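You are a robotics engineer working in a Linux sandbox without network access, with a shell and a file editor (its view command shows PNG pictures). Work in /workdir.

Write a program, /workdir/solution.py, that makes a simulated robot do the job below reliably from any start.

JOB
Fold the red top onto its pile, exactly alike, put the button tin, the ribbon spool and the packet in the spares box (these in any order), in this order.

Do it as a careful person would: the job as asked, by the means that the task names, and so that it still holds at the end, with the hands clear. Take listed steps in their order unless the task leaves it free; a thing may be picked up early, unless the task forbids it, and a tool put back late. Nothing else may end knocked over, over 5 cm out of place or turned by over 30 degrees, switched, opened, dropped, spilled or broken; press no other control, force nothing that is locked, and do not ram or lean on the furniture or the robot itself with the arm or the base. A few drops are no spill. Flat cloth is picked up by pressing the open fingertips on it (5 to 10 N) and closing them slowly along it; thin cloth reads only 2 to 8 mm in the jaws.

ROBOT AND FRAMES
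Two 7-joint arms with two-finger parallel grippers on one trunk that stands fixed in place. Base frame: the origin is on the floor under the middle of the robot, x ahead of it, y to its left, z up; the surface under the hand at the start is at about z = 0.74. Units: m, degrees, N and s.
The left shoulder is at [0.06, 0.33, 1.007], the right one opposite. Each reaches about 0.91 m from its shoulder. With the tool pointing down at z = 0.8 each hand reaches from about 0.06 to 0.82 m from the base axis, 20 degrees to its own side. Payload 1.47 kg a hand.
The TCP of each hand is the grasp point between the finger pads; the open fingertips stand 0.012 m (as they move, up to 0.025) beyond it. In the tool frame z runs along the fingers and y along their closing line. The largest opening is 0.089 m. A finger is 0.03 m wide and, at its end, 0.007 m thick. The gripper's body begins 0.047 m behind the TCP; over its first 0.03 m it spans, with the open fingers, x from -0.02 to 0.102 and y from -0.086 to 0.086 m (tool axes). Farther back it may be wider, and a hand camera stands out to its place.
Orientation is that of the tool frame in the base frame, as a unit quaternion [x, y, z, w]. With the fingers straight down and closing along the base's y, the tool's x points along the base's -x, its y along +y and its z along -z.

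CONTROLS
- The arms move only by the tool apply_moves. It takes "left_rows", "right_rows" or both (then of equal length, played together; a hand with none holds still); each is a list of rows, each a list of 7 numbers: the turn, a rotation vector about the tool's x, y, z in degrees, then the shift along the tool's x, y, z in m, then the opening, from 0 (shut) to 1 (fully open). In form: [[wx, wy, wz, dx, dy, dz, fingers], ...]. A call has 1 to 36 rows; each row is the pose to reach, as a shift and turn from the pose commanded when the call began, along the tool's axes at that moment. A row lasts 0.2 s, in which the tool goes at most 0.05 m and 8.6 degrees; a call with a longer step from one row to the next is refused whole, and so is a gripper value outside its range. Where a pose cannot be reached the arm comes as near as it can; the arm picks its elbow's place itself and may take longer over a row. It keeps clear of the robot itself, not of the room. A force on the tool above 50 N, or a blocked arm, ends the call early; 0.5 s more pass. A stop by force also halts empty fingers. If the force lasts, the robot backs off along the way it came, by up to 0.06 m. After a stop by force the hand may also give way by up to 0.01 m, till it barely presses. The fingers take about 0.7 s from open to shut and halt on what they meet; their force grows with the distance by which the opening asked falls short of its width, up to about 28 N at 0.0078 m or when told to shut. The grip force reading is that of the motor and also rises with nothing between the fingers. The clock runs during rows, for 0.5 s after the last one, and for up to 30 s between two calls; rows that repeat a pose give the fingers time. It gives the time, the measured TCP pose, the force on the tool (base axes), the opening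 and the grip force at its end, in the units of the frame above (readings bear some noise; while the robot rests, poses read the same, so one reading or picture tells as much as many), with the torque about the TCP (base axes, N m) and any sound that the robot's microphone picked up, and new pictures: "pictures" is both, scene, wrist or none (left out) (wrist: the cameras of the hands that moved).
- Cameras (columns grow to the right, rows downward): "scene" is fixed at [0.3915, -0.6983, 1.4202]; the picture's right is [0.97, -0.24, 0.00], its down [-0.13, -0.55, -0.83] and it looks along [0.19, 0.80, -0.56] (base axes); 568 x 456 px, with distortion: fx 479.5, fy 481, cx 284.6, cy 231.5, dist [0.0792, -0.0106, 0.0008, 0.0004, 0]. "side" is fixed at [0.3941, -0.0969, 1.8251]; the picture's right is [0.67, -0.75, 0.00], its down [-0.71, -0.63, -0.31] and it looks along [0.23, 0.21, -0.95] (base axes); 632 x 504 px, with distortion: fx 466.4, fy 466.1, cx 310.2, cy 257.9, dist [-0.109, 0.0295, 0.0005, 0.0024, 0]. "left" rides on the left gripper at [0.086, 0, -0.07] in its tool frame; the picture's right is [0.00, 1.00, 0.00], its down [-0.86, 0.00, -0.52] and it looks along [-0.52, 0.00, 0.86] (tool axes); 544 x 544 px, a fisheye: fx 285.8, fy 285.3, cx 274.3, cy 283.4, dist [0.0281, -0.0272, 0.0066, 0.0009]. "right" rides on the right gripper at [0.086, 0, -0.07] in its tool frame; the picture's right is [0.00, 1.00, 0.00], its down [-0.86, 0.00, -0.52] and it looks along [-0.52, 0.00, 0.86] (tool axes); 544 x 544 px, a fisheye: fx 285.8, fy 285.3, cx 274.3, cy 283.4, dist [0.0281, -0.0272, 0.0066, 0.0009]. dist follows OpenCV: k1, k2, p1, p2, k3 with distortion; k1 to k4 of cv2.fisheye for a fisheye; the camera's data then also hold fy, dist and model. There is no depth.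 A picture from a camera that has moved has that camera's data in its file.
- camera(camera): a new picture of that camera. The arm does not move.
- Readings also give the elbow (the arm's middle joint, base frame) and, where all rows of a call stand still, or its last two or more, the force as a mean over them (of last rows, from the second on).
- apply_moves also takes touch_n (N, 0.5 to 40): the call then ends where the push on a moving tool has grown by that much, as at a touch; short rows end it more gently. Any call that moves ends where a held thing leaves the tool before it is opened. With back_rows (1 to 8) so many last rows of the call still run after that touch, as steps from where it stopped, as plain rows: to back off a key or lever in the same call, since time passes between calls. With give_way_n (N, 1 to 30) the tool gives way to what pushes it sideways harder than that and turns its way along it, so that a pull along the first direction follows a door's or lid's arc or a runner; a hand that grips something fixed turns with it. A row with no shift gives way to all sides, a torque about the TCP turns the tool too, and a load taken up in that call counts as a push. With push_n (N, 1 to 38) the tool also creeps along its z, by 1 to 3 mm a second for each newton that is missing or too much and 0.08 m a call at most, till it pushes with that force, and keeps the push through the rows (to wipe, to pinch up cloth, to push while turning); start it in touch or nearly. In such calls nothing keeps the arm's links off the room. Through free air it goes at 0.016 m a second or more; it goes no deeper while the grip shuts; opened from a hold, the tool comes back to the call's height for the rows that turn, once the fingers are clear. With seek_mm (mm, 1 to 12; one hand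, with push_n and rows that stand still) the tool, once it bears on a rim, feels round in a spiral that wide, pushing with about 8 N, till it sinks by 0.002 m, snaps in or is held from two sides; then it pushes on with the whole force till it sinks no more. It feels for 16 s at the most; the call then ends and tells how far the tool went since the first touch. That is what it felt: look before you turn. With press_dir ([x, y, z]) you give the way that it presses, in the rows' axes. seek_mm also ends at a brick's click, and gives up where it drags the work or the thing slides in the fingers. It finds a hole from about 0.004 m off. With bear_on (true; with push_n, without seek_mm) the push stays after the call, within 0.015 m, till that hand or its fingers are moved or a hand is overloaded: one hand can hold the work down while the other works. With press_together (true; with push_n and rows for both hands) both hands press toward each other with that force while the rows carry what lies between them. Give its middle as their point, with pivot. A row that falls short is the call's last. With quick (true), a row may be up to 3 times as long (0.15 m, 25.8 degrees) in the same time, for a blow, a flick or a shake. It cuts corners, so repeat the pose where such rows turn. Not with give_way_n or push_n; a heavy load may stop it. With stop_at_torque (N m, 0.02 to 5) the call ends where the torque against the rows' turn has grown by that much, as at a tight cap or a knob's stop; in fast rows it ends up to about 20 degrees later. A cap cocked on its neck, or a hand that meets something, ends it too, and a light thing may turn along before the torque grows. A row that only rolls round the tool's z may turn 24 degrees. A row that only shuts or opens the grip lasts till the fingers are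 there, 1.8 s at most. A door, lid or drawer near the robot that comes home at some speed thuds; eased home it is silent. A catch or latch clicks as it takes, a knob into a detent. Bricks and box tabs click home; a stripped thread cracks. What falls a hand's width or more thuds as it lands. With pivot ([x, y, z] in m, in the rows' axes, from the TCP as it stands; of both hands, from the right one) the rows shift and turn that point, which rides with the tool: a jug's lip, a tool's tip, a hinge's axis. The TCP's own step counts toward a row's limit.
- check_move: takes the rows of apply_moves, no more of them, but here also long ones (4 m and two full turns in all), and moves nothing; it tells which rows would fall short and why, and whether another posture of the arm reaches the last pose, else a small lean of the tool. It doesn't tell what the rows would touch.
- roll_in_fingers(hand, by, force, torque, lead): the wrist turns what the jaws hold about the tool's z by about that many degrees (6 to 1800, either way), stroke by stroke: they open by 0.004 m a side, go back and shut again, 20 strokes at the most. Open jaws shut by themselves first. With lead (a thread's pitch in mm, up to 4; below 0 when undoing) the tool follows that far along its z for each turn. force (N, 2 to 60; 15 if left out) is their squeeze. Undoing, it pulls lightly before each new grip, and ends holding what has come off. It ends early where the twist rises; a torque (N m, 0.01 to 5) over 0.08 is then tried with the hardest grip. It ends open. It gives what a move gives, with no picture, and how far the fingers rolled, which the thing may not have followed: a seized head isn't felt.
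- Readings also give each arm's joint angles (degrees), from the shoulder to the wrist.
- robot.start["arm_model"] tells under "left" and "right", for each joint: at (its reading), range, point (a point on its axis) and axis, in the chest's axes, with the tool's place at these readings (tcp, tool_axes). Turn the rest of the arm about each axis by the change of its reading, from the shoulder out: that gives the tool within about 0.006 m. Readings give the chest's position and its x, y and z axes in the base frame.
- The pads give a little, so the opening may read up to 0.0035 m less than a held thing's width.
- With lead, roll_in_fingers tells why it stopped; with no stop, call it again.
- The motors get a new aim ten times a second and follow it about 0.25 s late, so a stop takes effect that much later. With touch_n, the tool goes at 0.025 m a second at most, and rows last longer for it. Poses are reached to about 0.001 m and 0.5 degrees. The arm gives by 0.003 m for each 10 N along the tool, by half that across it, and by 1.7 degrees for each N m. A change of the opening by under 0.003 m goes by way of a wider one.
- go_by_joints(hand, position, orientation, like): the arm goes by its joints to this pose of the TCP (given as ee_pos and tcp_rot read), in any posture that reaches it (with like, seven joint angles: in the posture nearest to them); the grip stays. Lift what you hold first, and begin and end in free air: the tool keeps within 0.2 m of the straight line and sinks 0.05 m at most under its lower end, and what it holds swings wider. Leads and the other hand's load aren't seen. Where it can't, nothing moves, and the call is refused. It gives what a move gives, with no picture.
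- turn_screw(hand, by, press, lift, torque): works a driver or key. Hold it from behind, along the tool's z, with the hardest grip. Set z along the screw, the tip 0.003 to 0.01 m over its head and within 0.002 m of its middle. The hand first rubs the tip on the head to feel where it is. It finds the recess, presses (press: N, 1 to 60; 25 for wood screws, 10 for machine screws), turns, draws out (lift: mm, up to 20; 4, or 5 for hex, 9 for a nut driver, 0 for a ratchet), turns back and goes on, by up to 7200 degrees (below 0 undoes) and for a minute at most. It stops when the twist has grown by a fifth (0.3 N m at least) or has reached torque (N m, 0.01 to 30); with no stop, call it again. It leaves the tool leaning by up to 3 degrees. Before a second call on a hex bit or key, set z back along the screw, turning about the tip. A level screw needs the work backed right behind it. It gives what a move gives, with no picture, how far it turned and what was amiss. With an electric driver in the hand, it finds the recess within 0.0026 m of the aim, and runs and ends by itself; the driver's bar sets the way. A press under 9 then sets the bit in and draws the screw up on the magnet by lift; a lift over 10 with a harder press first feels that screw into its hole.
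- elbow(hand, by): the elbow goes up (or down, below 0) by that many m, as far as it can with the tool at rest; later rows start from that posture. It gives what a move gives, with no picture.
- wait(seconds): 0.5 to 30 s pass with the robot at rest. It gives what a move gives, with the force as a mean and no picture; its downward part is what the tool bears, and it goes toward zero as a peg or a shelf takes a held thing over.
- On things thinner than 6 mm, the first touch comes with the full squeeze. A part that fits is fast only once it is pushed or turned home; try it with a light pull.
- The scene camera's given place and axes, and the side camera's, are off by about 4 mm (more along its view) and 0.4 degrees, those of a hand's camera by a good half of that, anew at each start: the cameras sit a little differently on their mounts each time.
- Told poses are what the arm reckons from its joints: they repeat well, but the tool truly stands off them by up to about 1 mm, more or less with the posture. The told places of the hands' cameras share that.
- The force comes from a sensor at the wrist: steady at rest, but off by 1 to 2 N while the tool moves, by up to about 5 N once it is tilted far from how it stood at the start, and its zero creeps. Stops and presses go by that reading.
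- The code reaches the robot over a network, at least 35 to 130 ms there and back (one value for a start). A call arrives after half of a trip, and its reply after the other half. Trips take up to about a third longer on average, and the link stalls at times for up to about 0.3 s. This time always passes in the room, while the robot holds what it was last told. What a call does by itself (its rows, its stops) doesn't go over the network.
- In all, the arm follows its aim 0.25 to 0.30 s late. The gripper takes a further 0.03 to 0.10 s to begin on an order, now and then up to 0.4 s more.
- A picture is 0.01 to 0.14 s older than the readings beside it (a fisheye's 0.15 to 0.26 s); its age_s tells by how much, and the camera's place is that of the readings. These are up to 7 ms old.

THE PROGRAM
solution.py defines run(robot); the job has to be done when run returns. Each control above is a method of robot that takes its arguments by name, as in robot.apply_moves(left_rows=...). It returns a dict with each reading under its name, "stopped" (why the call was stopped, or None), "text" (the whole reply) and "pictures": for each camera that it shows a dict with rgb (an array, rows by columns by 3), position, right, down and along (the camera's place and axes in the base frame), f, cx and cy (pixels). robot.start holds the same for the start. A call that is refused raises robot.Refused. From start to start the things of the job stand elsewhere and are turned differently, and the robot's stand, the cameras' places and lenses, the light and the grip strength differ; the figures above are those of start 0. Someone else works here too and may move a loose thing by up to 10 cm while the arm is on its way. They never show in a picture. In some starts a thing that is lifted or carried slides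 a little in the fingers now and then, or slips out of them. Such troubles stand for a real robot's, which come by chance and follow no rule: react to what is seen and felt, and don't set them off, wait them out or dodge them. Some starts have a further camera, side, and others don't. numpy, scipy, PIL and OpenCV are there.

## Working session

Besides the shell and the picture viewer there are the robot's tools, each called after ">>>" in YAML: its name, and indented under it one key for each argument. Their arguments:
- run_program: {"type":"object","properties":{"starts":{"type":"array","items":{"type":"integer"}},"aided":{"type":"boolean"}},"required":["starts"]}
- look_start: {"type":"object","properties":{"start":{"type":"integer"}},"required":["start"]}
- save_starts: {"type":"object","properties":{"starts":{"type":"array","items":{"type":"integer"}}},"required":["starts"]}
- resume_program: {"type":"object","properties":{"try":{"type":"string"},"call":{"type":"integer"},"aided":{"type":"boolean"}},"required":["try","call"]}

Start 0 reads:
time: 0.0
left_ee_pos: [0.356, 0.1631, 1.0895]
left_tcp_rot: [0.0, 1.0, 0.0, 0.0]
left_wrist_force: [0.0, 0.0, 0.0]
left_wrist_torque: [0.0, 0.0, 0.0]
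left_gripper_width: 0.0888
left_finger_force: 0.2
left_joint angles: [62.4, -30.1, -24.4, 121.9, -12.0, 86.0, -138.1]
left_elbow: [0.0301, 0.433, 1.2851]
right_ee_pos: [0.3818, -0.0894, 1.0753]
right_tcp_rot: [0.001, 1.0, 0.0, 0.0]
right_wrist_force: [0.0, 0.0, 0.0]
right_wrist_torque: [0.0, 0.0, 0.0]
right_gripper_width: 0.0888
right_finger_force: 0.1
right_joint angles: [45.8, -15.1, -7.7, 114.7, -2.1, 80.3, -141.3]
right_elbow: [0.0469, -0.3543, 1.303]
chest position: [-0.0002, 0.0001, 1.007]
chest axes: [[1.0, 0.0, 0.0], [0.0, 1.0, 0.0], [0.0, 0.0, 1.0]]
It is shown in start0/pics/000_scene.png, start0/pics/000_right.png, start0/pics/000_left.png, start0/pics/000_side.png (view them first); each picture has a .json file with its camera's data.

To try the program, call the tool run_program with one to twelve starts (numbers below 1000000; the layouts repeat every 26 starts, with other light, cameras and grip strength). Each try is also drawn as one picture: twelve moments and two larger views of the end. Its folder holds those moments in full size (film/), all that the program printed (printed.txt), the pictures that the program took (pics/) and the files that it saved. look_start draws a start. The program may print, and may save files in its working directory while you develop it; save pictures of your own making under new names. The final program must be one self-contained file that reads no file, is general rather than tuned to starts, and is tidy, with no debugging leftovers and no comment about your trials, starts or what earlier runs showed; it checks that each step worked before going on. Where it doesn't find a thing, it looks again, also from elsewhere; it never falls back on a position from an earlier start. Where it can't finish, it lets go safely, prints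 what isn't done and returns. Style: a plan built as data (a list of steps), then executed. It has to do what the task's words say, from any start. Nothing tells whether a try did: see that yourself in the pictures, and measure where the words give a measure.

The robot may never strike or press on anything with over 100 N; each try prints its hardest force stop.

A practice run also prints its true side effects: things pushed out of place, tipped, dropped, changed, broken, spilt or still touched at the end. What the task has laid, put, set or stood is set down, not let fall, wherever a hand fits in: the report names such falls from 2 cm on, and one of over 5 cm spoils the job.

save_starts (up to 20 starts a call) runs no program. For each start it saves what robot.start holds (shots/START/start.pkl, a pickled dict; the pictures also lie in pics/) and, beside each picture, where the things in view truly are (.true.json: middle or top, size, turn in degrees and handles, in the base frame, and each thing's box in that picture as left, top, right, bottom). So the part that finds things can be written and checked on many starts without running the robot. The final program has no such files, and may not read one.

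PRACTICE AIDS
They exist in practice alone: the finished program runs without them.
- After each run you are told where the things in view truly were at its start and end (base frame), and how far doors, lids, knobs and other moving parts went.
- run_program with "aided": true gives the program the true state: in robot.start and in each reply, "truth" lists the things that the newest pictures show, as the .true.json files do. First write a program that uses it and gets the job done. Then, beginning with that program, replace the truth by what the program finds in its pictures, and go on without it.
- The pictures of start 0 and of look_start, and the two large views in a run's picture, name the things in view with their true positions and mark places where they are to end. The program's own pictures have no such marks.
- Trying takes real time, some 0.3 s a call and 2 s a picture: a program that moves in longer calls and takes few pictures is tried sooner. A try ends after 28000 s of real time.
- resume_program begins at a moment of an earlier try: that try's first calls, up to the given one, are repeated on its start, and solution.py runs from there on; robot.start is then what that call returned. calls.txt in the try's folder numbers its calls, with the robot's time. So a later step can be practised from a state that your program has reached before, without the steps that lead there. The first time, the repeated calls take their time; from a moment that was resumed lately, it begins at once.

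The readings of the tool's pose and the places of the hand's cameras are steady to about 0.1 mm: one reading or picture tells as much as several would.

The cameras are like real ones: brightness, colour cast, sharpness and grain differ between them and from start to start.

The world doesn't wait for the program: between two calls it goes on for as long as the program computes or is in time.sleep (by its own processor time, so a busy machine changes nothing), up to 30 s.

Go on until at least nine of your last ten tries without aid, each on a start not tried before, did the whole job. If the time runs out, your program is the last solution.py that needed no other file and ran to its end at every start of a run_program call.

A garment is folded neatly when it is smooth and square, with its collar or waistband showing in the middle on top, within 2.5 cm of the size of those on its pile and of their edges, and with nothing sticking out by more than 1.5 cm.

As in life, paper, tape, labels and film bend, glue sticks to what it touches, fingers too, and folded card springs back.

```bash
cd /workdir && ls -laR . | head -60 && nproc && free -g && python3 -V
```

```text
.:
total 16
drwxr-xr-x  4 agent agent 4096 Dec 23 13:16 .
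drwxr-xr-x 22 root  root  4096 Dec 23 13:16 ..
drwxr-xr-x  2 agent agent 4096 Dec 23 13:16 pics
drwxr-xr-x  3 agent agent 4096 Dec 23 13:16 start0

./pics:
total 8
drwxr-xr-x 2 agent agent 4096 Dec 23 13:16 .
drwxr-xr-x 4 agent agent 4096 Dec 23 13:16 ..

./start0:
total 12
drwxr-xr-x 3 agent agent 4096 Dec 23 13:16 .
drwxr-xr-x 4 agent agent 4096 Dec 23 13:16 ..
drwxr-xr-x 2 agent agent 4096 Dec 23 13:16 pics

./start0/pics:
total 1508
drwxr-xr-x 2 agent agent   4096 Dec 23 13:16 .
drwxr-xr-x 3 agent agent   4096 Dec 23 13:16 ..
-rw-r--r-- 1 agent agent    273 Jan  1  1970 000_left.json
-rw-r--r-- 1 agent agent 415408 Jan  1  1970 000_left.png
-rw-r--r-- 1 agent agent    272 Jan  1  1970 000_right.json
-rw-r--r-- 1 agent agent 352114 Jan  1  1970 000_right.png
-rw-r--r-- 1 agent agent    276 Jan  1  1970 000_scene.json
-rw-r--r-- 1 agent agent 328709 Jan  1  1970 000_scene.png
-rw-r--r-- 1 agent agent    275 Jan  1  1970 000_side.json
-rw-r--r-- 1 agent agent 414365 Jan  1  1970 000_side.png
2
               total        used        free      shared  buff/cache   available
Mem:               3           0           3           0           0           3
Swap:              0           0           0
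Python 3.13.15
```

View /workdir/start0/pics/000_scene.png

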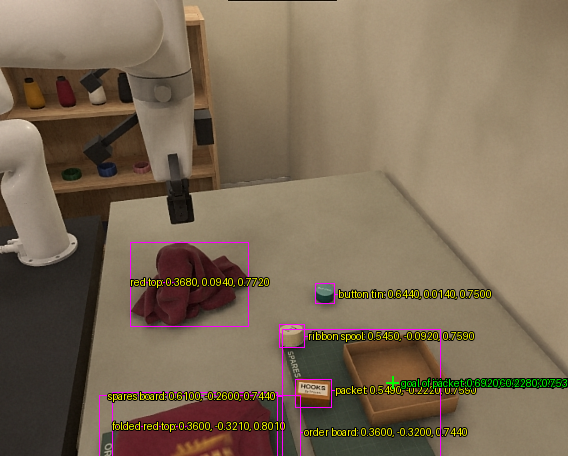

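View /workdir/start0/pics/000_side.png

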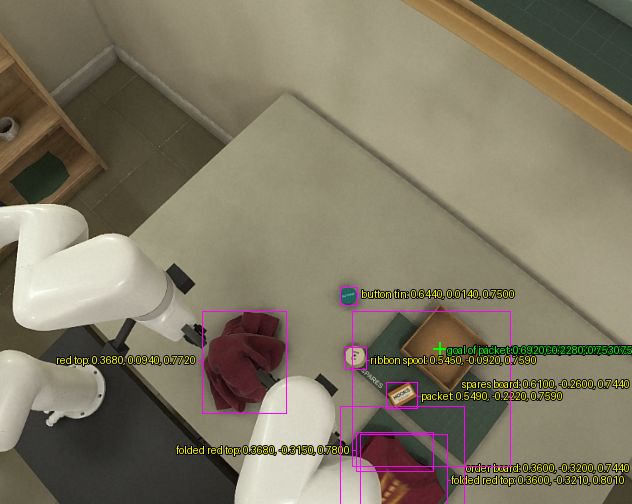

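View /workdir/start0/pics/000_left.png

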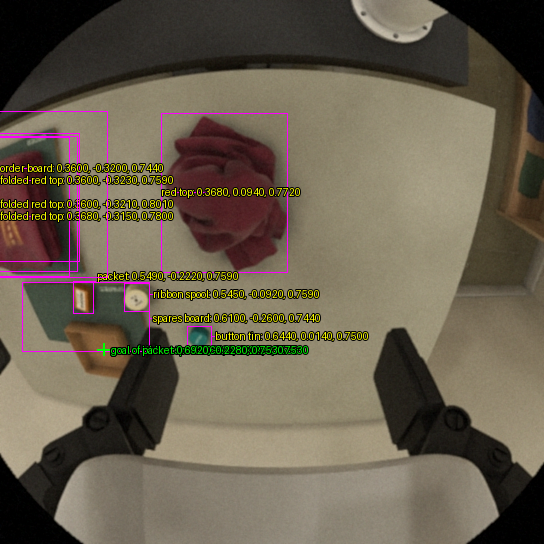

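View /workdir/start0/pics/000_right.png

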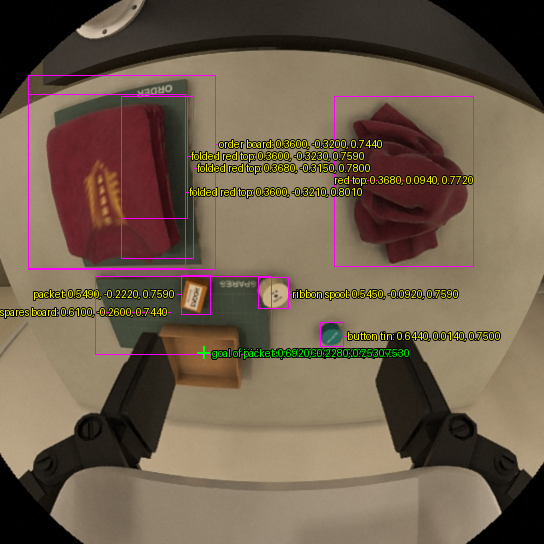

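>>> save_starts:
  starts: [0,1,2,3,4,5,6,7,8,9,10,11,12]

```text
shots/0: start.pkl, pics/000_scene.true.json, pics/000_right.true.json, pics/000_left.true.json, pics/000_side.true.json
shots/1: start.pkl, pics/000_scene.true.json, pics/000_right.true.json, pics/000_left.true.json, pics/000_side.true.json
shots/2: start.pkl, pics/000_scene.true.json, pics/000_right.true.json, pics/000_left.true.json, pics/000_side.true.json
shots/3: start.pkl, pics/000_scene.true.json, pics/000_right.true.json, pics/000_left.true.json, pics/000_side.true.json
shots/4: start.pkl, pics/000_scene.true.json, pics/000_right.true.json, pics/000_left.true.json, pics/000_side.true.json
shots/5: start.pkl, pics/000_scene.true.json, pics/000_right.true.json, pics/000_left.true.json, pics/000_side.true.json
shots/6: start.pkl, pics/000_scene.true.json, pics/000_right.true.json, pics/000_left.true.json, pics/000_side.true.json
shots/7: start.pkl, pics/000_scene.true.json, pics/000_right.true.json, pics/000_left.true.json, pics/000_side.true.json
shots/8: start.pkl, pics/000_scene.true.json, pics/000_right.true.json, pics/000_left.true.json, pics/000_side.true.json
shots/9: start.pkl, pics/000_scene.true.json, pics/000_right.true.json, pics/000_left.true.json, pics/000_side.true.json
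shots/10: start.pkl, pics/000_scene.true.json, pics/000_right.true.json, pics/000_left.true.json, pics/000_side.true.json
shots/11: start.pkl, pics/000_scene.true.json, pics/000_right.true.json, pics/000_left.true.json, pics/000_side.true.json
shots/12: start.pkl, pics/000_scene.true.json, pics/000_right.true.json, pics/000_left.true.json, pics/000_side.true.json
```

```bash
cd /workdir && cat start0/pics/*.json; pip list 2>/dev/null; which gcc g++ cc clang
```

```text
{"position": [0.2695, 0.1638, 1.1595], "right": [-0.0001, 1.0, -0.0003], "down": [0.8557, 0.0002, 0.5175], "along": [0.5175, -0.0002, -0.8557], "f": 285.8, "cx": 274.3, "cy": 283.4, "fy": 285.3, "dist": [0.0281, -0.0272, 0.0066, 0.0009], "model": "fisheye", "age_s": 0.193}{"position": [0.2956, -0.0886, 1.1451], "right": [0.0013, 1.0, -0.0003], "down": [0.8552, -0.001, 0.5183], "along": [0.5183, -0.001, -0.8552], "f": 285.8, "cx": 274.3, "cy": 283.4, "fy": 285.3, "dist": [0.0281, -0.0272, 0.0066, 0.0009], "model": "fisheye", "age_s": 0.199}{"position": [0.3915, -0.6983, 1.4202], "right": [0.9719, -0.2356, 0.0], "down": [-0.133, -0.5488, -0.8253], "along": [0.1944, 0.8021, -0.5647], "f": 479.5, "cx": 284.6, "cy": 231.5, "fy": 481.0, "dist": [0.0792, -0.0106, 0.0008, 0.0004, 0], "model": "radial", "age_s": 0.028}{"position": [0.3941, -0.0969, 1.8251], "right": [0.6658, -0.7462, 0.0], "down": [-0.7083, -0.632, -0.3144], "along": [0.2346, 0.2093, -0.9493], "f": 466.4, "cx": 310.2, "cy": 257.9, "fy": 466.1, "dist": [-0.109, 0.0295, 0.0005, 0.0024, 0], "model": "radial", "age_s": 0.024}which: no gcc in (/usr/local/sbin:/usr/local/bin:/usr/sbin:/usr/bin:/sbin:/bin)
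which: no g++ in (/usr/local/sbin:/usr/local/bin:/usr/sbin:/usr/bin:/sbin:/bin)
which: no cc in (/usr/local/sbin:/usr/local/bin:/usr/sbin:/usr/bin:/sbin:/bin)
which: no clang in (/usr/local/sbin:/usr/local/bin:/usr/sbin:/usr/bin:/sbin:/bin)
```

>>> save_starts:
  starts: [13,14,15,16,17,18,19,20,21,22,23,24,25]

```text
shots/13: start.pkl, pics/000_scene.true.json, pics/000_right.true.json, pics/000_left.true.json, pics/000_side.true.json
shots/14: start.pkl, pics/000_scene.true.json, pics/000_right.true.json, pics/000_left.true.json, pics/000_side.true.json
shots/15: start.pkl, pics/000_scene.true.json, pics/000_right.true.json, pics/000_left.true.json, pics/000_side.true.json
shots/16: start.pkl, pics/000_scene.true.json, pics/000_right.true.json, pics/000_left.true.json, pics/000_side.true.json
shots/17: start.pkl, pics/000_scene.true.json, pics/000_right.true.json, pics/000_left.true.json, pics/000_side.true.json
shots/18: start.pkl, pics/000_scene.true.json, pics/000_right.true.json, pics/000_left.true.json, pics/000_side.true.json
shots/19: start.pkl, pics/000_scene.true.json, pics/000_right.true.json, pics/000_left.true.json, pics/000_side.true.json
shots/20: start.pkl, pics/000_scene.true.json, pics/000_right.true.json, pics/000_left.true.json, pics/000_side.true.json
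shots/21: start.pkl, pics/000_scene.true.json, pics/000_right.true.json, pics/000_left.true.json, pics/000_side.true.json
shots/22: start.pkl, pics/000_scene.true.json, pics/000_right.true.json, pics/000_left.true.json, pics/000_side.true.json
shots/23: start.pkl, pics/000_scene.true.json, pics/000_right.true.json, pics/000_left.true.json, pics/000_side.true.json
shots/24: start.pkl, pics/000_scene.true.json, pics/000_right.true.json, pics/000_left.true.json, pics/000_side.true.json
shots/25: start.pkl, pics/000_scene.true.json, pics/000_right.true.json, pics/000_left.true.json, pics/000_side.true.json
```

```bash
cd /workdir; python3 -c "
import pickle,numpy as np
d=pickle.load(open('shots/0/start.pkl','rb'))
for k,v in d.items():
    if k=='pictures':
        for c,p in v.items(): print(c,{kk:(vv if kk!='rgb' else vv.shape) for kk,vv in p.items()})
    else: print(k,repr(v))
"; cat shots/0/pics/000_right.true.json; python3 -c "
import cv2,scipy,numpy,PIL;print(cv2.__version__,scipy.__version__,numpy.__version__,PIL.__version__)
import pkgutil;print([m.name for m in pkgutil.iter_modules() if 'site-packages' in m.module_finder.path])"
```

```text
stopped None
text 'time: 0.0\nleft_ee_pos: [0.356, 0.1631, 1.0895]\nleft_tcp_rot: [0.0, 1.0, 0.0, 0.0]\nleft_wrist_force: [0.0, 0.0, 0.0]\nleft_wrist_torque: [0.0, 0.0, 0.0]\nleft_gripper_width: 0.0888\nleft_finger_force: 0.2\nleft_joint angles: [62.4, -30.1, -24.4, 121.9, -12.0, 86.0, -138.1]\nleft_elbow: [0.0301, 0.433, 1.2851]\nright_ee_pos: [0.3818, -0.0894, 1.0753]\nright_tcp_rot: [0.001, 1.0, 0.0, 0.0]\nright_wrist_force: [0.0, 0.0, 0.0]\nright_wrist_torque: [0.0, 0.0, 0.0]\nright_gripper_width: 0.0888\nright_finger_force: 0.1\nright_joint angles: [45.8, -15.1, -7.7, 114.7, -2.1, 80.3, -141.3]\nright_elbow: [0.0469, -0.3543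, 1.303]\nchest position: [-0.0002, 0.0001, 1.007]\nchest axes: [[1.0, 0.0, 0.0], [0.0, 1.0, 0.0], [0.0, 0.0, 1.0]]'
time 0.0
left_ee_pos [0.356, 0.1631, 1.0895]
left_tcp_rot [0.0, 1.0, 0.0, 0.0]
left_wrist_force [0.0, 0.0, 0.0]
left_wrist_torque [0.0, 0.0, 0.0]
left_gripper_width 0.0888
left_finger_force 0.2
left_joint angles [62.4, -30.1, -24.4, 121.9, -12.0, 86.0, -138.1]
left_elbow [0.0301, 0.433, 1.2851]
right_ee_pos [0.3818, -0.0894, 1.0753]
right_tcp_rot [0.001, 1.0, 0.0, 0.0]
right_wrist_force [0.0, 0.0, 0.0]
right_wrist_torque [0.0, 0.0, 0.0]
right_gripper_width 0.0888
right_finger_force 0.1
right_joint angles [45.8, -15.1, -7.7, 114.7, -2.1, 80.3, -141.3]
right_elbow [0.0469, -0.3543, 1.303]
chest position [-0.0002, 0.0001, 1.007]
chest axes [[1.0, 0.0, 0.0], [0.0, 1.0, 0.0], [0.0, 0.0, 1.0]]
scene {'position': array([ 0.3915, -0.6983,  1.4202]), 'right': array([ 0.9719, -0.2356,  0.    ]), 'down': array([-0.133 , -0.5488, -0.8253]), 'along': array([ 0.1944,  0.8021, -0.5647]), 'f': 479.5, 'cx': 284.6, 'cy': 231.5, 'fy': 481.0, 'dist': array([ 0.0792, -0.0106,  0.0008,  0.0004,  0.    ]), 'model': 'radial', 'age_s': 0.028, 'rgb': (456, 568, 3)}
right {'position': array([ 0.2956, -0.0886,  1.1451]), 'right': array([ 1.3e-03,  1.0e+00, -3.0e-04]), 'down': array([ 0.8552, -0.001 ,  0.5183]), 'along': array([ 0.5183, -0.001 , -0.8552]), 'f': 285.8, 'cx': 274.3, 'cy': 283.4, 'fy': 285.3, 'dist': array([ 0.0281, -0.0272,  0.0066,  0.0009]), 'model': 'fisheye', 'age_s': 0.199, 'rgb': (544, 544, 3)}
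left {'position': array([0.2695, 0.1638, 1.1595]), 'right': array([-1.e-04,  1.e+00, -3.e-04]), 'down': array([8.557e-01, 2.000e-04, 5.175e-01]), 'along': array([ 5.175e-01, -2.000e-04, -8.557e-01]), 'f': 285.8, 'cx': 274.3, 'cy': 283.4, 'fy': 285.3, 'dist': array([ 0.0281, -0.0272,  0.0066,  0.0009]), 'model': 'fisheye', 'age_s': 0.193, 'rgb': (544, 544, 3)}
side {'position': array([ 0.3941, -0.0969,  1.8251]), 'right': array([ 0.6658, -0.7462,  0.    ]), 'down': array([-0.7083, -0.632 , -0.3144]), 'along': array([ 0.2346,  0.2093, -0.9493]), 'f': 466.4, 'cx': 310.2, 'cy': 257.9, 'fy': 466.1, 'dist': array([-0.109 ,  0.0295,  0.0005,  0.0024,  0.    ]), 'model': 'radial', 'age_s': 0.024, 'rgb': (504, 632, 3)}
arm_model {'left': {'at': [62.44, -30.07, -24.35, 121.87, -11.96, 86.04, -138.1], 'range': [[-175.0, 175.0], [-116.0, 118.0], [-175.0, 175.0], [-3.0, 181.0], [-175.0, 175.0], [-95.0, 178.0], [-175.0, 175.0]], 'point': [[0.06, 0.33, 0.0], [0.06, 0.33, 0.0], [-0.0079, 0.4601, 0.2536], [0.0304, 0.4335, 0.2775], [0.2994, 0.2138, 0.3294], [0.2994, 0.2138, 0.3294], [0.356, 0.1631, 0.2324]], 'axis': [[0.0, 0.0, -1.0], [0.8865, 0.4627, 0.0], [0.2318, -0.4442, -0.8654], [0.6425, 0.7379, -0.2066], [-0.7427, 0.6661, 0.0693], [0.6677, 0.7444, 0.0001], [0.0001, -0.0002, 1.0]], 'slides': [False, False, False, False, False, False, False], 'tcp': [0.356, 0.1631, 0.0826], 'tool_axes': [[-1.0, -0.0002, 0.0001], [-0.0002, 1.0, 0.0002], [-0.0001, 0.0002, -1.0]]}, 'right': {'at': [45.75, -15.13, -7.69, 114.67, -2.06, 80.32, -141.26], 'range': [[-175.0, 175.0], [-116.0, 118.0], [-175.0, 175.0], [-3.0, 181.0], [-175.0, 175.0], [-95.0, 178.0], [-175.0, 175.0]], 'point': [[0.06, -0.33, 0.0], [0.06, -0.33, 0.0], [0.0067, -0.3848, 0.2828], [0.0467, -0.3537, 0.2964], [0.3222, -0.1367, 0.3153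], [0.3222, -0.1367, 0.3153], [0.3816, -0.0893, 0.2183]], 'axis': [[0.0, 0.0, 1.0], [-0.7163, 0.6977, 0.0], [-0.1821, -0.1869, 0.9654], [-0.6198, 0.784, 0.0349], [0.7697, 0.616, -0.1679], [-0.6249, 0.7807, -0.0005], [0.0005, -0.0002, -1.0]], 'slides': [False, False, False, False, False, False, False], 'tcp': [0.3817, -0.0893, 0.0685], 'tool_axes': [[-1.0, 0.0011, -0.0005], [0.0011, 1.0, -0.0002], [0.0005, -0.0002, -1.0]]}}
{"time_s": 0.0, "things": [{"name": "red top", "centre": [0.368, 0.094, 0.772], "corners": [[0.495, 0.097, 0.748], [0.445, 0.171, 0.742], [0.25, 0.063, 0.743], [0.285, 0.018, 0.744]], "top_z": 0.851, "own_corners": [[0.345, 0.018, 0.741], [0.362, 0.089, 0.741], [0.478, 0.106, 0.741], [0.277, 0.07, 0.741]], "lies_open": 0.21, "neck": [0.419, 0.165, 0.745], "box": [334, 96, 473, 266]}, {"name": "button tin", "centre": [0.644, 0.014, 0.75], "size": [0.04, 0.04, 0.021], "yaw": -33.0, "tilt": 0, "foot_top_z": [0.74, 0.761], "box": [320, 322, 343, 346]}, {"name": "spares box", "top": [0.692, -0.228, 0.753], "size": [0.132, 0.132], "yaw": 179.0}, {"name": "ribbon spool", "centre": [0.545, -0.092, 0.759], "size": [0.044, 0.044, 0.024], "yaw": -64.0, "tilt": 20, "foot_top_z": [0.737, 0.78], "box": [258, 277, 288, 308]}, {"name": "packet", "centre": [0.549, -0.222, 0.759], "size": [0.055, 0.035, 0.02], "yaw": -20.0, "tilt": 0, "foot_top_z": [0.749, 0.769], "box": [181, 275, 210, 314]}, {"name": "folded red top", "centre": [0.36, -0.321, 0.801], "size": [0.189, 0.229, 0.021], "yaw": -90.0, "tilt": 0, "foot_top_z": [0.791, 0.811], "box": [28, 94, 185, 268]}, {"name": "folded red top", "centre": [0.368, -0.315, 0.78], "size": [0.189, 0.229, 0.021], "yaw": -89.0, "tilt": 0, "foot_top_z": [0.767, 0.792], "box": [121, 96, 193, 258]}, {"name": "folded red top", "centre":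 [0.36, -0.323, 0.759], "size": [0.189, 0.229, 0.021], "yaw": -91.0, "tilt": 0, "foot_top_z": [0.747, 0.771], "box": [121, 96, 187, 218]}, {"name": "order board", "centre": [0.36, -0.32, 0.744], "size": [0.23, 0.28, 0.009], "yaw": -90.0, "tilt": 0, "foot_top_z": [0.74, 0.749], "box": [28, 75, 215, 269]}, {"name": "spares board", "centre": [0.61, -0.26, 0.744], "size": [0.32, 0.17, 0.009], "yaw": -90.0, "tilt": 0, "foot_top_z": [0.74, 0.749], "box": [95, 276, 271, 354]}]}4.12.0 1.16.1 2.3.5 12.3.0
['OpenGL', 'PIL', 'absl', 'etils', 'fsspec', 'glfw', 'importlib_resources', 'mujoco', 'numpy', 'scipy', 'typing_extensions', 'zipp']
```

```bash
cd /workdir && mkdir -p dev && python3 -c "
import mujoco; print(mujoco.__version__)
import json,glob,pickle
for s in range(26):
    T={}
    for f in sorted(glob.glob(f'shots/{s}/pics/*.true.json')):
        for t in json.load(open(f))['things']:
            T[(t['name'],str(t.get('centre')))]=t
    d=pickle.load(open(f'shots/{s}/start.pkl','rb'))
    print('==',s,list(d['pictures']),d['chest position'],d['left_ee_pos'],d['right_ee_pos'],d['pictures']['scene']['position'], d['pictures']['side']['position'] if 'side' in d['pictures'] else None)
    for k,t in sorted(T.items()):
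        t.pop('box',0);t.pop('corners',0);t.pop('own_corners',0)
        print('  ',*t.values())
" | head -150
```

```text
3.10.0
== 0 ['scene', 'right', 'left', 'side'] [-0.0002, 0.0001, 1.007] [0.356, 0.1631, 1.0895] [0.3818, -0.0894, 1.0753] [ 0.3915 -0.6983  1.4202] [ 0.3941 -0.0969  1.8251]
   button tin [0.644, 0.014, 0.75] [0.04, 0.04, 0.021] -33.0 0 [0.74, 0.761]
   folded red top [0.36, -0.321, 0.801] [0.189, 0.229, 0.021] -90.0 0 [0.791, 0.811]
   folded red top [0.36, -0.323, 0.759] [0.189, 0.229, 0.021] -91.0 0 [0.747, 0.771]
   folded red top [0.368, -0.315, 0.78] [0.189, 0.229, 0.021] -89.0 0 [0.767, 0.792]
   order board [0.36, -0.32, 0.744] [0.23, 0.28, 0.009] -90.0 0 [0.74, 0.749]
   packet [0.549, -0.222, 0.759] [0.055, 0.035, 0.02] -20.0 0 [0.749, 0.769]
   red top [0.368, 0.094, 0.772] 0.851 0.21 [0.419, 0.165, 0.745]
   ribbon spool [0.545, -0.092, 0.759] [0.044, 0.044, 0.024] -64.0 20 [0.737, 0.78]
   spares board [0.61, -0.26, 0.744] [0.32, 0.17, 0.009] -90.0 0 [0.74, 0.749]
   spares box [0.692, -0.228, 0.753] [0.132, 0.132] 179.0
== 1 ['scene', 'right', 'left', 'side'] [0.0, -0.0, 1.007] [0.3544, 0.1657, 1.1039] [0.4251, -0.1826, 1.0078] [ 0.601  -0.6765  1.5786] [0.495  0.2267 1.8573]
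   button tin [0.625, -0.229, 0.759] [0.04, 0.04, 0.021] -22.0 0 [0.749, 0.77]
   folded red top [0.348, -0.272, 0.801] [0.189, 0.229, 0.021] -91.0 0 [0.791, 0.811]
   folded red top [0.348, -0.275, 0.759] [0.189, 0.229, 0.021] -92.0 0 [0.747, 0.771]
   folded red top [0.355, -0.267, 0.78] [0.189, 0.229, 0.021] -90.0 0 [0.767, 0.792]
   order board [0.348, -0.271, 0.744] [0.23, 0.28, 0.009] -91.0 0 [0.74, 0.749]
   packet [0.543, -0.081, 0.755] [0.055, 0.035, 0.02] 97.0 11 [0.74, 0.77]
   red top [0.404, 0.18, 0.772] 0.851 0.21 [0.448, 0.255, 0.745]
   ribbon spool [0.624, -0.037, 0.752] [0.044, 0.044, 0.024] 122.0 0 [0.74, 0.764]
   spares board [0.611, -0.261, 0.744] [0.32, 0.17, 0.009] -89.0 0 [0.74, 0.749]
   spares box [0.612, -0.341, 0.753] [0.132, 0.132] -89.0
   spares box [0.612, -0.341, 0.766] [0.14, 0.14, 0.035] -89.0 0 [0.749, 0.784]
== 2 ['scene', 'right', 'left', 'side'] [-0.0001, 0.0001, 1.0071] [0.4296, 0.1724, 1.0508] [0.4416, -0.6775, 0.9824] [0.4622 0.7602 1.5319] [ 0.328  -0.3082  1.9685]
   button tin [0.512, -0.096, 0.756] [0.04, 0.04, 0.021] 56.0 17 [0.738, 0.773]
   folded red top [0.353, -0.352, 0.801] [0.189, 0.229, 0.021] -92.0 0 [0.791, 0.811]
   folded red top [0.353, -0.356, 0.759] [0.189, 0.229, 0.021] -93.0 0 [0.747, 0.771]
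   folded red top [0.359, -0.347, 0.78] [0.189, 0.229, 0.021] -90.0 0 [0.767, 0.792]
   order board [0.353, -0.351, 0.744] [0.23, 0.28, 0.009] -92.0 0 [0.74, 0.749]
   packet [0.596, -0.166, 0.759] [0.055, 0.035, 0.02] -106.0 0 [0.749, 0.769]
   red top [0.399, 0.162, 0.772] 0.851 0.2 [0.441, 0.238, 0.745]
   ribbon spool [0.675, -0.186, 0.761] [0.044, 0.044, 0.024] -38.0 0 [0.749, 0.773]
   spares box [0.61, -0.34, 0.753] [0.132, 0.132] -90.0
   spares box [0.61, -0.34, 0.766] [0.14, 0.14, 0.035] -90.0 0 [0.749, 0.784]
== 3 ['scene', 'right', 'left', 'side'] [0.0001, -0.0001, 1.0071] [0.4327, 0.1648, 1.0261] [0.349, -0.6072, 1.0072] [0.5933 0.6376 1.6528] [ 0.4162 -0.003   2.2945]
   button tin [0.667, -0.219, 0.759] [0.04, 0.04, 0.021] -37.0 0 [0.749, 0.77]
   folded red top [0.368, -0.356, 0.801] [0.189, 0.229, 0.021] -90.0 0 [0.791, 0.811]
   folded red top [0.368, -0.359, 0.759] [0.189, 0.229, 0.021] -92.0 0 [0.747, 0.771]
   folded red top [0.375, -0.351, 0.78] [0.189, 0.229, 0.021] -89.0 0 [0.767, 0.792]
   order board [0.368, -0.356, 0.744] [0.23, 0.28, 0.009] -90.0 0 [0.74, 0.749]
   packet [0.58, -0.212, 0.759] [0.055, 0.035, 0.02] -164.0 0 [0.749, 0.769]
   red top [0.403, 0.052, 0.772] 0.851 0.21 [0.423, 0.136, 0.745]
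   ribbon spool [0.515, -0.117, 0.758] [0.044, 0.044, 0.024] 86.0 19 [0.74, 0.777]
   spares box [0.61, -0.34, 0.753] [0.132, 0.132] -90.0
   spares box [0.61, -0.34, 0.766] [0.14, 0.14, 0.035] -90.0 0 [0.749, 0.784]
== 4 ['scene', 'right', 'left', 'side'] [0.0001, 0.0001, 1.0069] [0.3789, 0.0988, 1.1095] [0.4581, -0.2028, 1.0126] [0.7467 0.5215 1.6498] [0.3659 0.0744 2.2114]
   button tin [0.6, -0.132, 0.75] [0.04, 0.04, 0.021] -13.0 0 [0.74, 0.761]
   folded red top [0.365, -0.411, 0.801] [0.189, 0.229, 0.021] -88.0 0 [0.791, 0.811]
   folded red top [0.367, -0.412, 0.759] [0.189, 0.229, 0.021] -90.0 0 [0.747, 0.771]
   folded red top [0.373, -0.404, 0.78] [0.189, 0.229, 0.021] -87.0 0 [0.767, 0.792]
   order board [0.365, -0.41, 0.744] [0.23, 0.28, 0.009] -88.0 0 [0.74, 0.749]
   packet [0.667, -0.253, 0.759] [0.055, 0.035, 0.02] 128.0 0 [0.749, 0.769]
   red top [0.48, -0.005, 0.772] 0.851 0.21 [0.502, 0.079, 0.745]
   ribbon spool [0.701, -0.123, 0.752] [0.044, 0.044, 0.024] -156.0 0 [0.74, 0.764]
   spares board [0.61, -0.36, 0.744] [0.32, 0.17, 0.009] -90.0 0 [0.74, 0.749]
   spares box [0.655, -0.413, 0.753] [0.132, 0.132] 175.0
   spares box [0.655, -0.413, 0.766] [0.14, 0.14, 0.035] 175.0 0 [0.749, 0.784]
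== 5 ['scene', 'right', 'left', 'side'] [-0.0001, -0.0, 1.0069] [0.4421, 0.1374, 1.0354] [0.4141, -0.2067, 1.0412] [ 0.3106 -0.6592  1.587 ] [0.3961 0.0179 1.8835]
   button tin [0.549, -0.124, 0.758] [0.04, 0.04, 0.021] -154.0 24 [0.737, 0.778]
   folded red top [0.351, -0.345, 0.801] [0.189, 0.229, 0.021] -91.0 0 [0.791, 0.811]
   folded red top [0.351, -0.348, 0.759] [0.189, 0.229, 0.021] -93.0 0 [0.747, 0.771]
   folded red top [0.357, -0.34, 0.78] [0.189, 0.229, 0.021] -90.0 0 [0.767, 0.792]
   order board [0.351, -0.344, 0.744] [0.23, 0.28, 0.009] -91.0 0 [0.74, 0.749]
   packet [0.743, -0.17, 0.75] [0.055, 0.035, 0.02] 86.0 0 [0.74, 0.76]
   red top [0.401, 0.075, 0.772] 0.851 0.21 [0.416, 0.161, 0.745]
   ribbon spool [0.599, -0.239, 0.761] [0.044, 0.044, 0.024] -65.0 0 [0.749, 0.773]
   spares board [0.621, -0.285, 0.744] [0.32, 0.17, 0.009] -84.0 0 [0.74, 0.749]
   spares box [0.628, -0.364, 0.753] [0.132, 0.132] -84.0
   spares box [0.628, -0.364, 0.766] [0.14, 0.14, 0.035] -84.0 0 [0.749, 0.784]
== 6 ['scene', 'right', 'left', 'side'] [-0.0001, -0.0001, 1.007] [0.377, 0.1055, 1.0805] [0.5469, -0.3588, 1.0478] [0.7735 0.5503 1.6179] [0.4562 0.0762 1.8474]
   button tin [0.618, -0.281, 0.759] [0.04, 0.04, 0.021] 31.0 0 [0.749, 0.77]
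   folded red top [0.356, -0.426, 0.801] [0.189, 0.229, 0.021] -89.0 0 [0.791, 0.811]
   folded red top [0.356, -0.428, 0.759] [0.189, 0.229, 0.021] -90.0 0 [0.747, 0.771]
   folded red top [0.364, -0.419, 0.78] [0.189, 0.229, 0.021] -88.0 0 [0.767, 0.792]
   order board [0.356, -0.425, 0.744] [0.23, 0.28, 0.009] -89.0 0 [0.74, 0.749]
   packet [0.76, -0.267, 0.75] [0.055, 0.035, 0.02] 53.0 0 [0.74, 0.76]
   red top [0.425, 0.044, 0.772] 0.851 0.21 [0.458, 0.124, 0.745]
   ribbon spool [0.723, -0.142, 0.752] [0.044, 0.044, 0.024] 128.0 0 [0.74, 0.764]
   spares board [0.61, -0.36, 0.744] [0.32, 0.17, 0.009] -90.0 0 [0.74, 0.749]
   spares box [0.661, -0.4, 0.753] [0.132, 0.132] 88.0
   spares box [0.661, -0.4, 0.766] [0.14, 0.14, 0.035] 88.0 0 [0.749, 0.784]
== 7 ['scene', 'right', 'left', 'side'] [0.0, -0.0002, 1.007] [0.3995, 0.2343, 1.0706] [0.4505, -0.6673, 1.0466] [0.7536 0.6826 1.5682] [ 0.586  -0.3525  1.943 ]
   button tin [0.76, -0.208, 0.75] [0.04, 0.04, 0.021] 102.0 0 [0.74, 0.761]
   folded red top [0.356, -0.349, 0.801] [0.189, 0.229, 0.021] -95.0 0 [0.791, 0.811]
   folded red top [0.356, -0.355, 0.759] [0.189, 0.229, 0.021] -96.0 0 [0.747, 0.771]
   folded red top [0.362, -0.347, 0.78] [0.189, 0.229, 0.021] -94.0 0 [0.767, 0.792]
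   packet [0.764, 0.033, 0.75] [0.055, 0.035, 0.02] -21.0 0 [0.74, 0.76]
   red top [0.421, 0.094, 0.772] 0.851 0.2 [0.456, 0.174, 0.745]
   ribbon spool [0.594, -0.159, 0.761] [0.044, 0.044, 0.024] 117.0 0 [0.749, 0.773]
   spares box [0.618, -0.347, 0.753] [0.132, 0.132] -89.0
== 8 ['scene', 'right', 'left', 'side'] [-0.0, -0.0, 1.007] [0.3839, 0.2584, 1.0794] [0.4032, -0.5364, 1.0881] [0.5604 0.8328 1.5294] [ 0.5538 -0.2178  1.9448]
   button tin [0.746, -0.072, 0.75] [0.04, 0.04, 0.021] 136.0 0 [0.74, 0.761]
   folded red top [0.36, -0.203, 0.801] [0.189, 0.229, 0.021] -89.0 0 [0.791, 0.811]
   packet [0.739, 0.139, 0.75] [0.055, 0.035, 0.02] -41.0 0 [0.74, 0.76]
   red top [0.408, 0.176, 0.772] 0.851 0.2 [0.422, 0.262, 0.745]
   ribbon spool [0.602, 0.017, 0.757] [0.044, 0.044, 0.024] -97.0 14 [0.739, 0.775]
   spares box [0.61, -0.24, 0.753] [0.132, 0.132] -90.0
== 9 ['scene', 'right', 'left', 'side'] [-0.0, 0.0002, 1.0069] [0.4401, 0.2769, 1.0298] [0.4338, -0.1621, 1.0574] [ 0.6045 -0.7705  1.4237] [ 0.4726 -0.2539  1.8306]
   button tin [0.619, 0.054, 0.75] [0.04, 0.04, 0.021] -93.0 0 [0.74, 0.761]
   folded red top [0.348, -0.36, 0.801] [0.189, 0.229, 0.021] -87.0 0 [0.791, 0.811]
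   folded red top [0.351, -0.36, 0.759] [0.189, 0.229, 0.021] -88.0 0 [0.747, 0.771]
   folded red top [0.355, -0.352, 0.78] [0.189, 0.229, 0.021] -86.0 0 [0.767, 0.792]
   order board [0.348, -0.359, 0.744] [0.23, 0.28, 0.009] -87.0 0 [0.74, 0.749]
   packet [0.529, -0.103, 0.759] [0.055, 0.035, 0.02] 20.0 0 [0.749, 0.769]
   red top [0.469, 0.046, 0.772] 0.851 0.21 [0.481, 0.132, 0.745]
   ribbon spool [0.703, -0.157, 0.759] [0.044, 0.044, 0.024] -31.0 20 [0.737, 0.78]
   spares board [0.61, -0.26, 0.744] [0.32, 0.17, 0.009] -90.0 0 [0.74, 0.749]
   spares box [0.639, -0.295, 0.753] [0.132, 0.132] -167.0
   spares box [0.639, -0.295, 0.766] [0.14, 0.14, 0.035] -167.0 0 [0.749, 0.784]
== 10 ['scene', 'right', 'left', 'side'] [0.0001, -0.0001, 1.0069] [0.365, 0.1423, 1.0885] [0.4418, -0.6777, 0.9829] [0.6697 0.6233 1.6591] [ 0.4377 -0.3865  1.9357]
   button tin [0.756, -0.261, 0.75] [0.04, 0.04, 0.021] 8.0 0 [0.74, 0.761]
   folded red top [0.356, -0.339, 0.759] [0.189, 0.229, 0.021] -97.0 0 [0.747, 0.771]
   folded red top [0.357, -0.333, 0.801] [0.189, 0.229, 0.021] -95.0 0 [0.791, 0.811]
   folded red top [0.363, -0.331, 0.78] [0.189, 0.229, 0.021] -94.0 0 [0.767, 0.792]
   order board [0.357, -0.332, 0.744] [0.23, 0.28, 0.009] -95.0 0 [0.74, 0.749]
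   packet [0.58, -0.105, 0.759] [0.055, 0.035, 0.02] -120.0 0 [0.749, 0.769]
   red top [0.393, 0.055, 0.772] 0.851 0.21 [0.402, 0.141, 0.745]
   ribbon spool [0.753, -0.165, 0.752] [0.044, 0.044, 0.024] -160.0 0 [0.74, 0.764]
   spares box [0.604, -0.26, 0.753] [0.132, 0.132] 179.0
== 11 ['scene', 'right', 'left', 'side'] [-0.0, -0.0, 1.007] [0.4129, 0.209, 1.09] [0.4588, -0.6583, 1.0436] [0.6124 0.7155 1.6544] [ 0.5651 -0.2466  2.0053]
   button tin [0.698, -0.075, 0.757] [0.04, 0.04, 0.021] -163.0 24 [0.738, 0.777]
   folded red top [0.468, -0.305, 0.801] [0.189, 0.229, 0.021] -89.0 0 [0.791, 0.811]
   folded red top [0.476, -0.298, 0.78] [0.189, 0.229, 0.021] -88.0 0 [0.767, 0.792]
   packet [0.625, -0.097, 0.757] [0.055, 0.035, 0.02] 168.0 14 [0.74, 0.774]
   red top [0.49, 0.163, 0.772] 0.851 0.2 [0.522, 0.244, 0.745]
   ribbon spool [0.752, -0.17, 0.761] [0.044, 0.044, 0.024] 153.0 0 [0.749, 0.773]
   spares box [0.74, -0.319, 0.753] [0.132, 0.132] -85.0
== 12 ['scene', 'right', 'left', 'side'] [0.0002, -0.0001, 1.0068] [0.4345, 0.1577, 1.0385] [0.4525, -0.259, 1.0033] [0.613  1.2287 2.0243] [ 0.4698 -0.3747  1.8381]
   button tin [0.62, -0.125, 0.75] [0.04, 0.04, 0.021] 67.0 0 [0.74, 0.761]
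   folded red top [0.354, -0.428, 0.801] [0.189, 0.229, 0.021] -91.0 0 [0.791, 0.811]
   folded red top [0.354, -0.431, 0.759] [0.189, 0.229, 0.021] -92.0 0 [0.747, 0.771]
   folded red top [0.361, -0.423, 0.78] [0.189, 0.229, 0.021] -90.0 0 [0.767, 0.792]
   order board [0.354, -0.427, 0.744] [0.23, 0.28, 0.009] -91.0 0 [0.74, 0.749]
   packet [0.663, -0.331, 0.759] [0.055, 0.035, 0.02] -99.0 0 [0.749, 0.769]
   red top [0.397, -0.05, 0.772] 0.851 0.2 [0.424, 0.032, 0.745]
   ribbon spool [0.713, -0.136, 0.752] [0.044, 0.044, 0.024] 157.0 0 [0.74, 0.764]
   spares board [0.626, -0.376, 0.744] [0.32, 0.17, 0.009] -98.0 0 [0.74, 0.749]
   spares box [0.615, -0.456, 0.753] [0.132, 0.132] -98.0
   spares box [0.615, -0.456, 0.766] [0.14, 0.14, 0.035] -98.0 0 [0.749, 0.784]
== 13 ['scene', 'right', 'left', 'side'] [0.0001, -0.0001, 1.0071] [0.3529, 0.1697, 1.1046] [0.3779, -0.5729, 1.1087] [ 0.8282 -0.88    1.4897] [0.4747 0.0763 2.3059]
   button tin [0.629, -0.088, 0.759] [0.04, 0.04, 0.021] -74.0 0 [0.749, 0.77]
   folded red top [0.349, -0.29, 0.801] [0.189, 0.229, 0.021] -87.0 0 [0.791, 0.811]
   folded red top [0.352, -0.29, 0.759] [0.189, 0.229, 0.021] -88.0 0 [0.747, 0.771]
   folded red top [0.357, -0.282, 0.78] [0.189, 0.229, 0.021] -85.0 0 [0.767, 0.792]
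   packet [0.698, 0.013, 0.75] [0.055, 0.035, 0.02] -134.0 0 [0.74, 0.76]
   red top [0.489, 0.168, 0.772] 0.851 0.2 [0.526, 0.246, 0.745]
   ribbon spool [0.756, -0.143, 0.752] [0.044, 0.044, 0.024] -111.0 0 [0.74, 0.764]
   spares box [0.611, -0.303, 0.753] [0.132, 0.132] -90.0
== 14 ['scene', 'right', 'left', 'side'] [0.0001, -0.0001, 1.007] [0.3768, 0.1098, 1.0746] [0.3416, -0.615, 1.0396] [0.3287 0.431  1.7613] [ 0.5446 -0.2288  1.9392]Exception ignored on flushing sys.stdout:
BrokenPipeError: [Errno 32] Broken pipe
```

```bash
cd /workdir && cat > dev/mont.py <<'E'
import sys,cv2,numpy as np
def mont(files,out,cols=4,w=480,labels=None):
    ims=[]
    for i,f in enumerate(files):
        im=cv2.imread(f) if isinstance(f,str) else f
        if im is None: im=np.zeros((100,100,3),np.uint8)
        s=w/im.shape[1]; im=cv2.resize(im,None,fx=s,fy=s,interpolation=cv2.INTER_AREA if s<1 else cv2.INTER_CUBIC)
        lab=labels[i] if labels else (f[-28:] if isinstance(f,str) else str(i))
        cv2.putText(im,lab,(3,14),0,0.45,(0,255,255),1,cv2.LINE_AA)
        ims.append(im)
    h=max(i.shape[0] for i in ims); w=max(i.shape[1] for i in ims)
    rows=(len(ims)+cols-1)//cols
    M=np.zeros((rows*h,cols*w,3),np.uint8)
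    for i,im in enumerate(ims): M[i//cols*h:i//cols*h+im.shape[0],i%cols*w:i%cols*w+im.shape[1]]=im
    cv2.imwrite(out,M)
if __name__=='__main__':
    mont(sys.argv[4:],sys.argv[1],int(sys.argv[2]),int(sys.argv[3]))
E
python3 dev/mont.py dev/a.png 4 480 shots/{1..12}/pics/000_scene.png; python3 dev/mont.py dev/b.png 4 480 shots/{1..12}/pics/000_right.png; ls shots/0/pics
```

```text
000_left.json
000_left.png
000_left.true.json
000_right.json
000_right.png
000_right.true.json
000_scene.json
000_scene.png
000_scene.true.json
000_side.json
000_side.png
000_side.true.json
```

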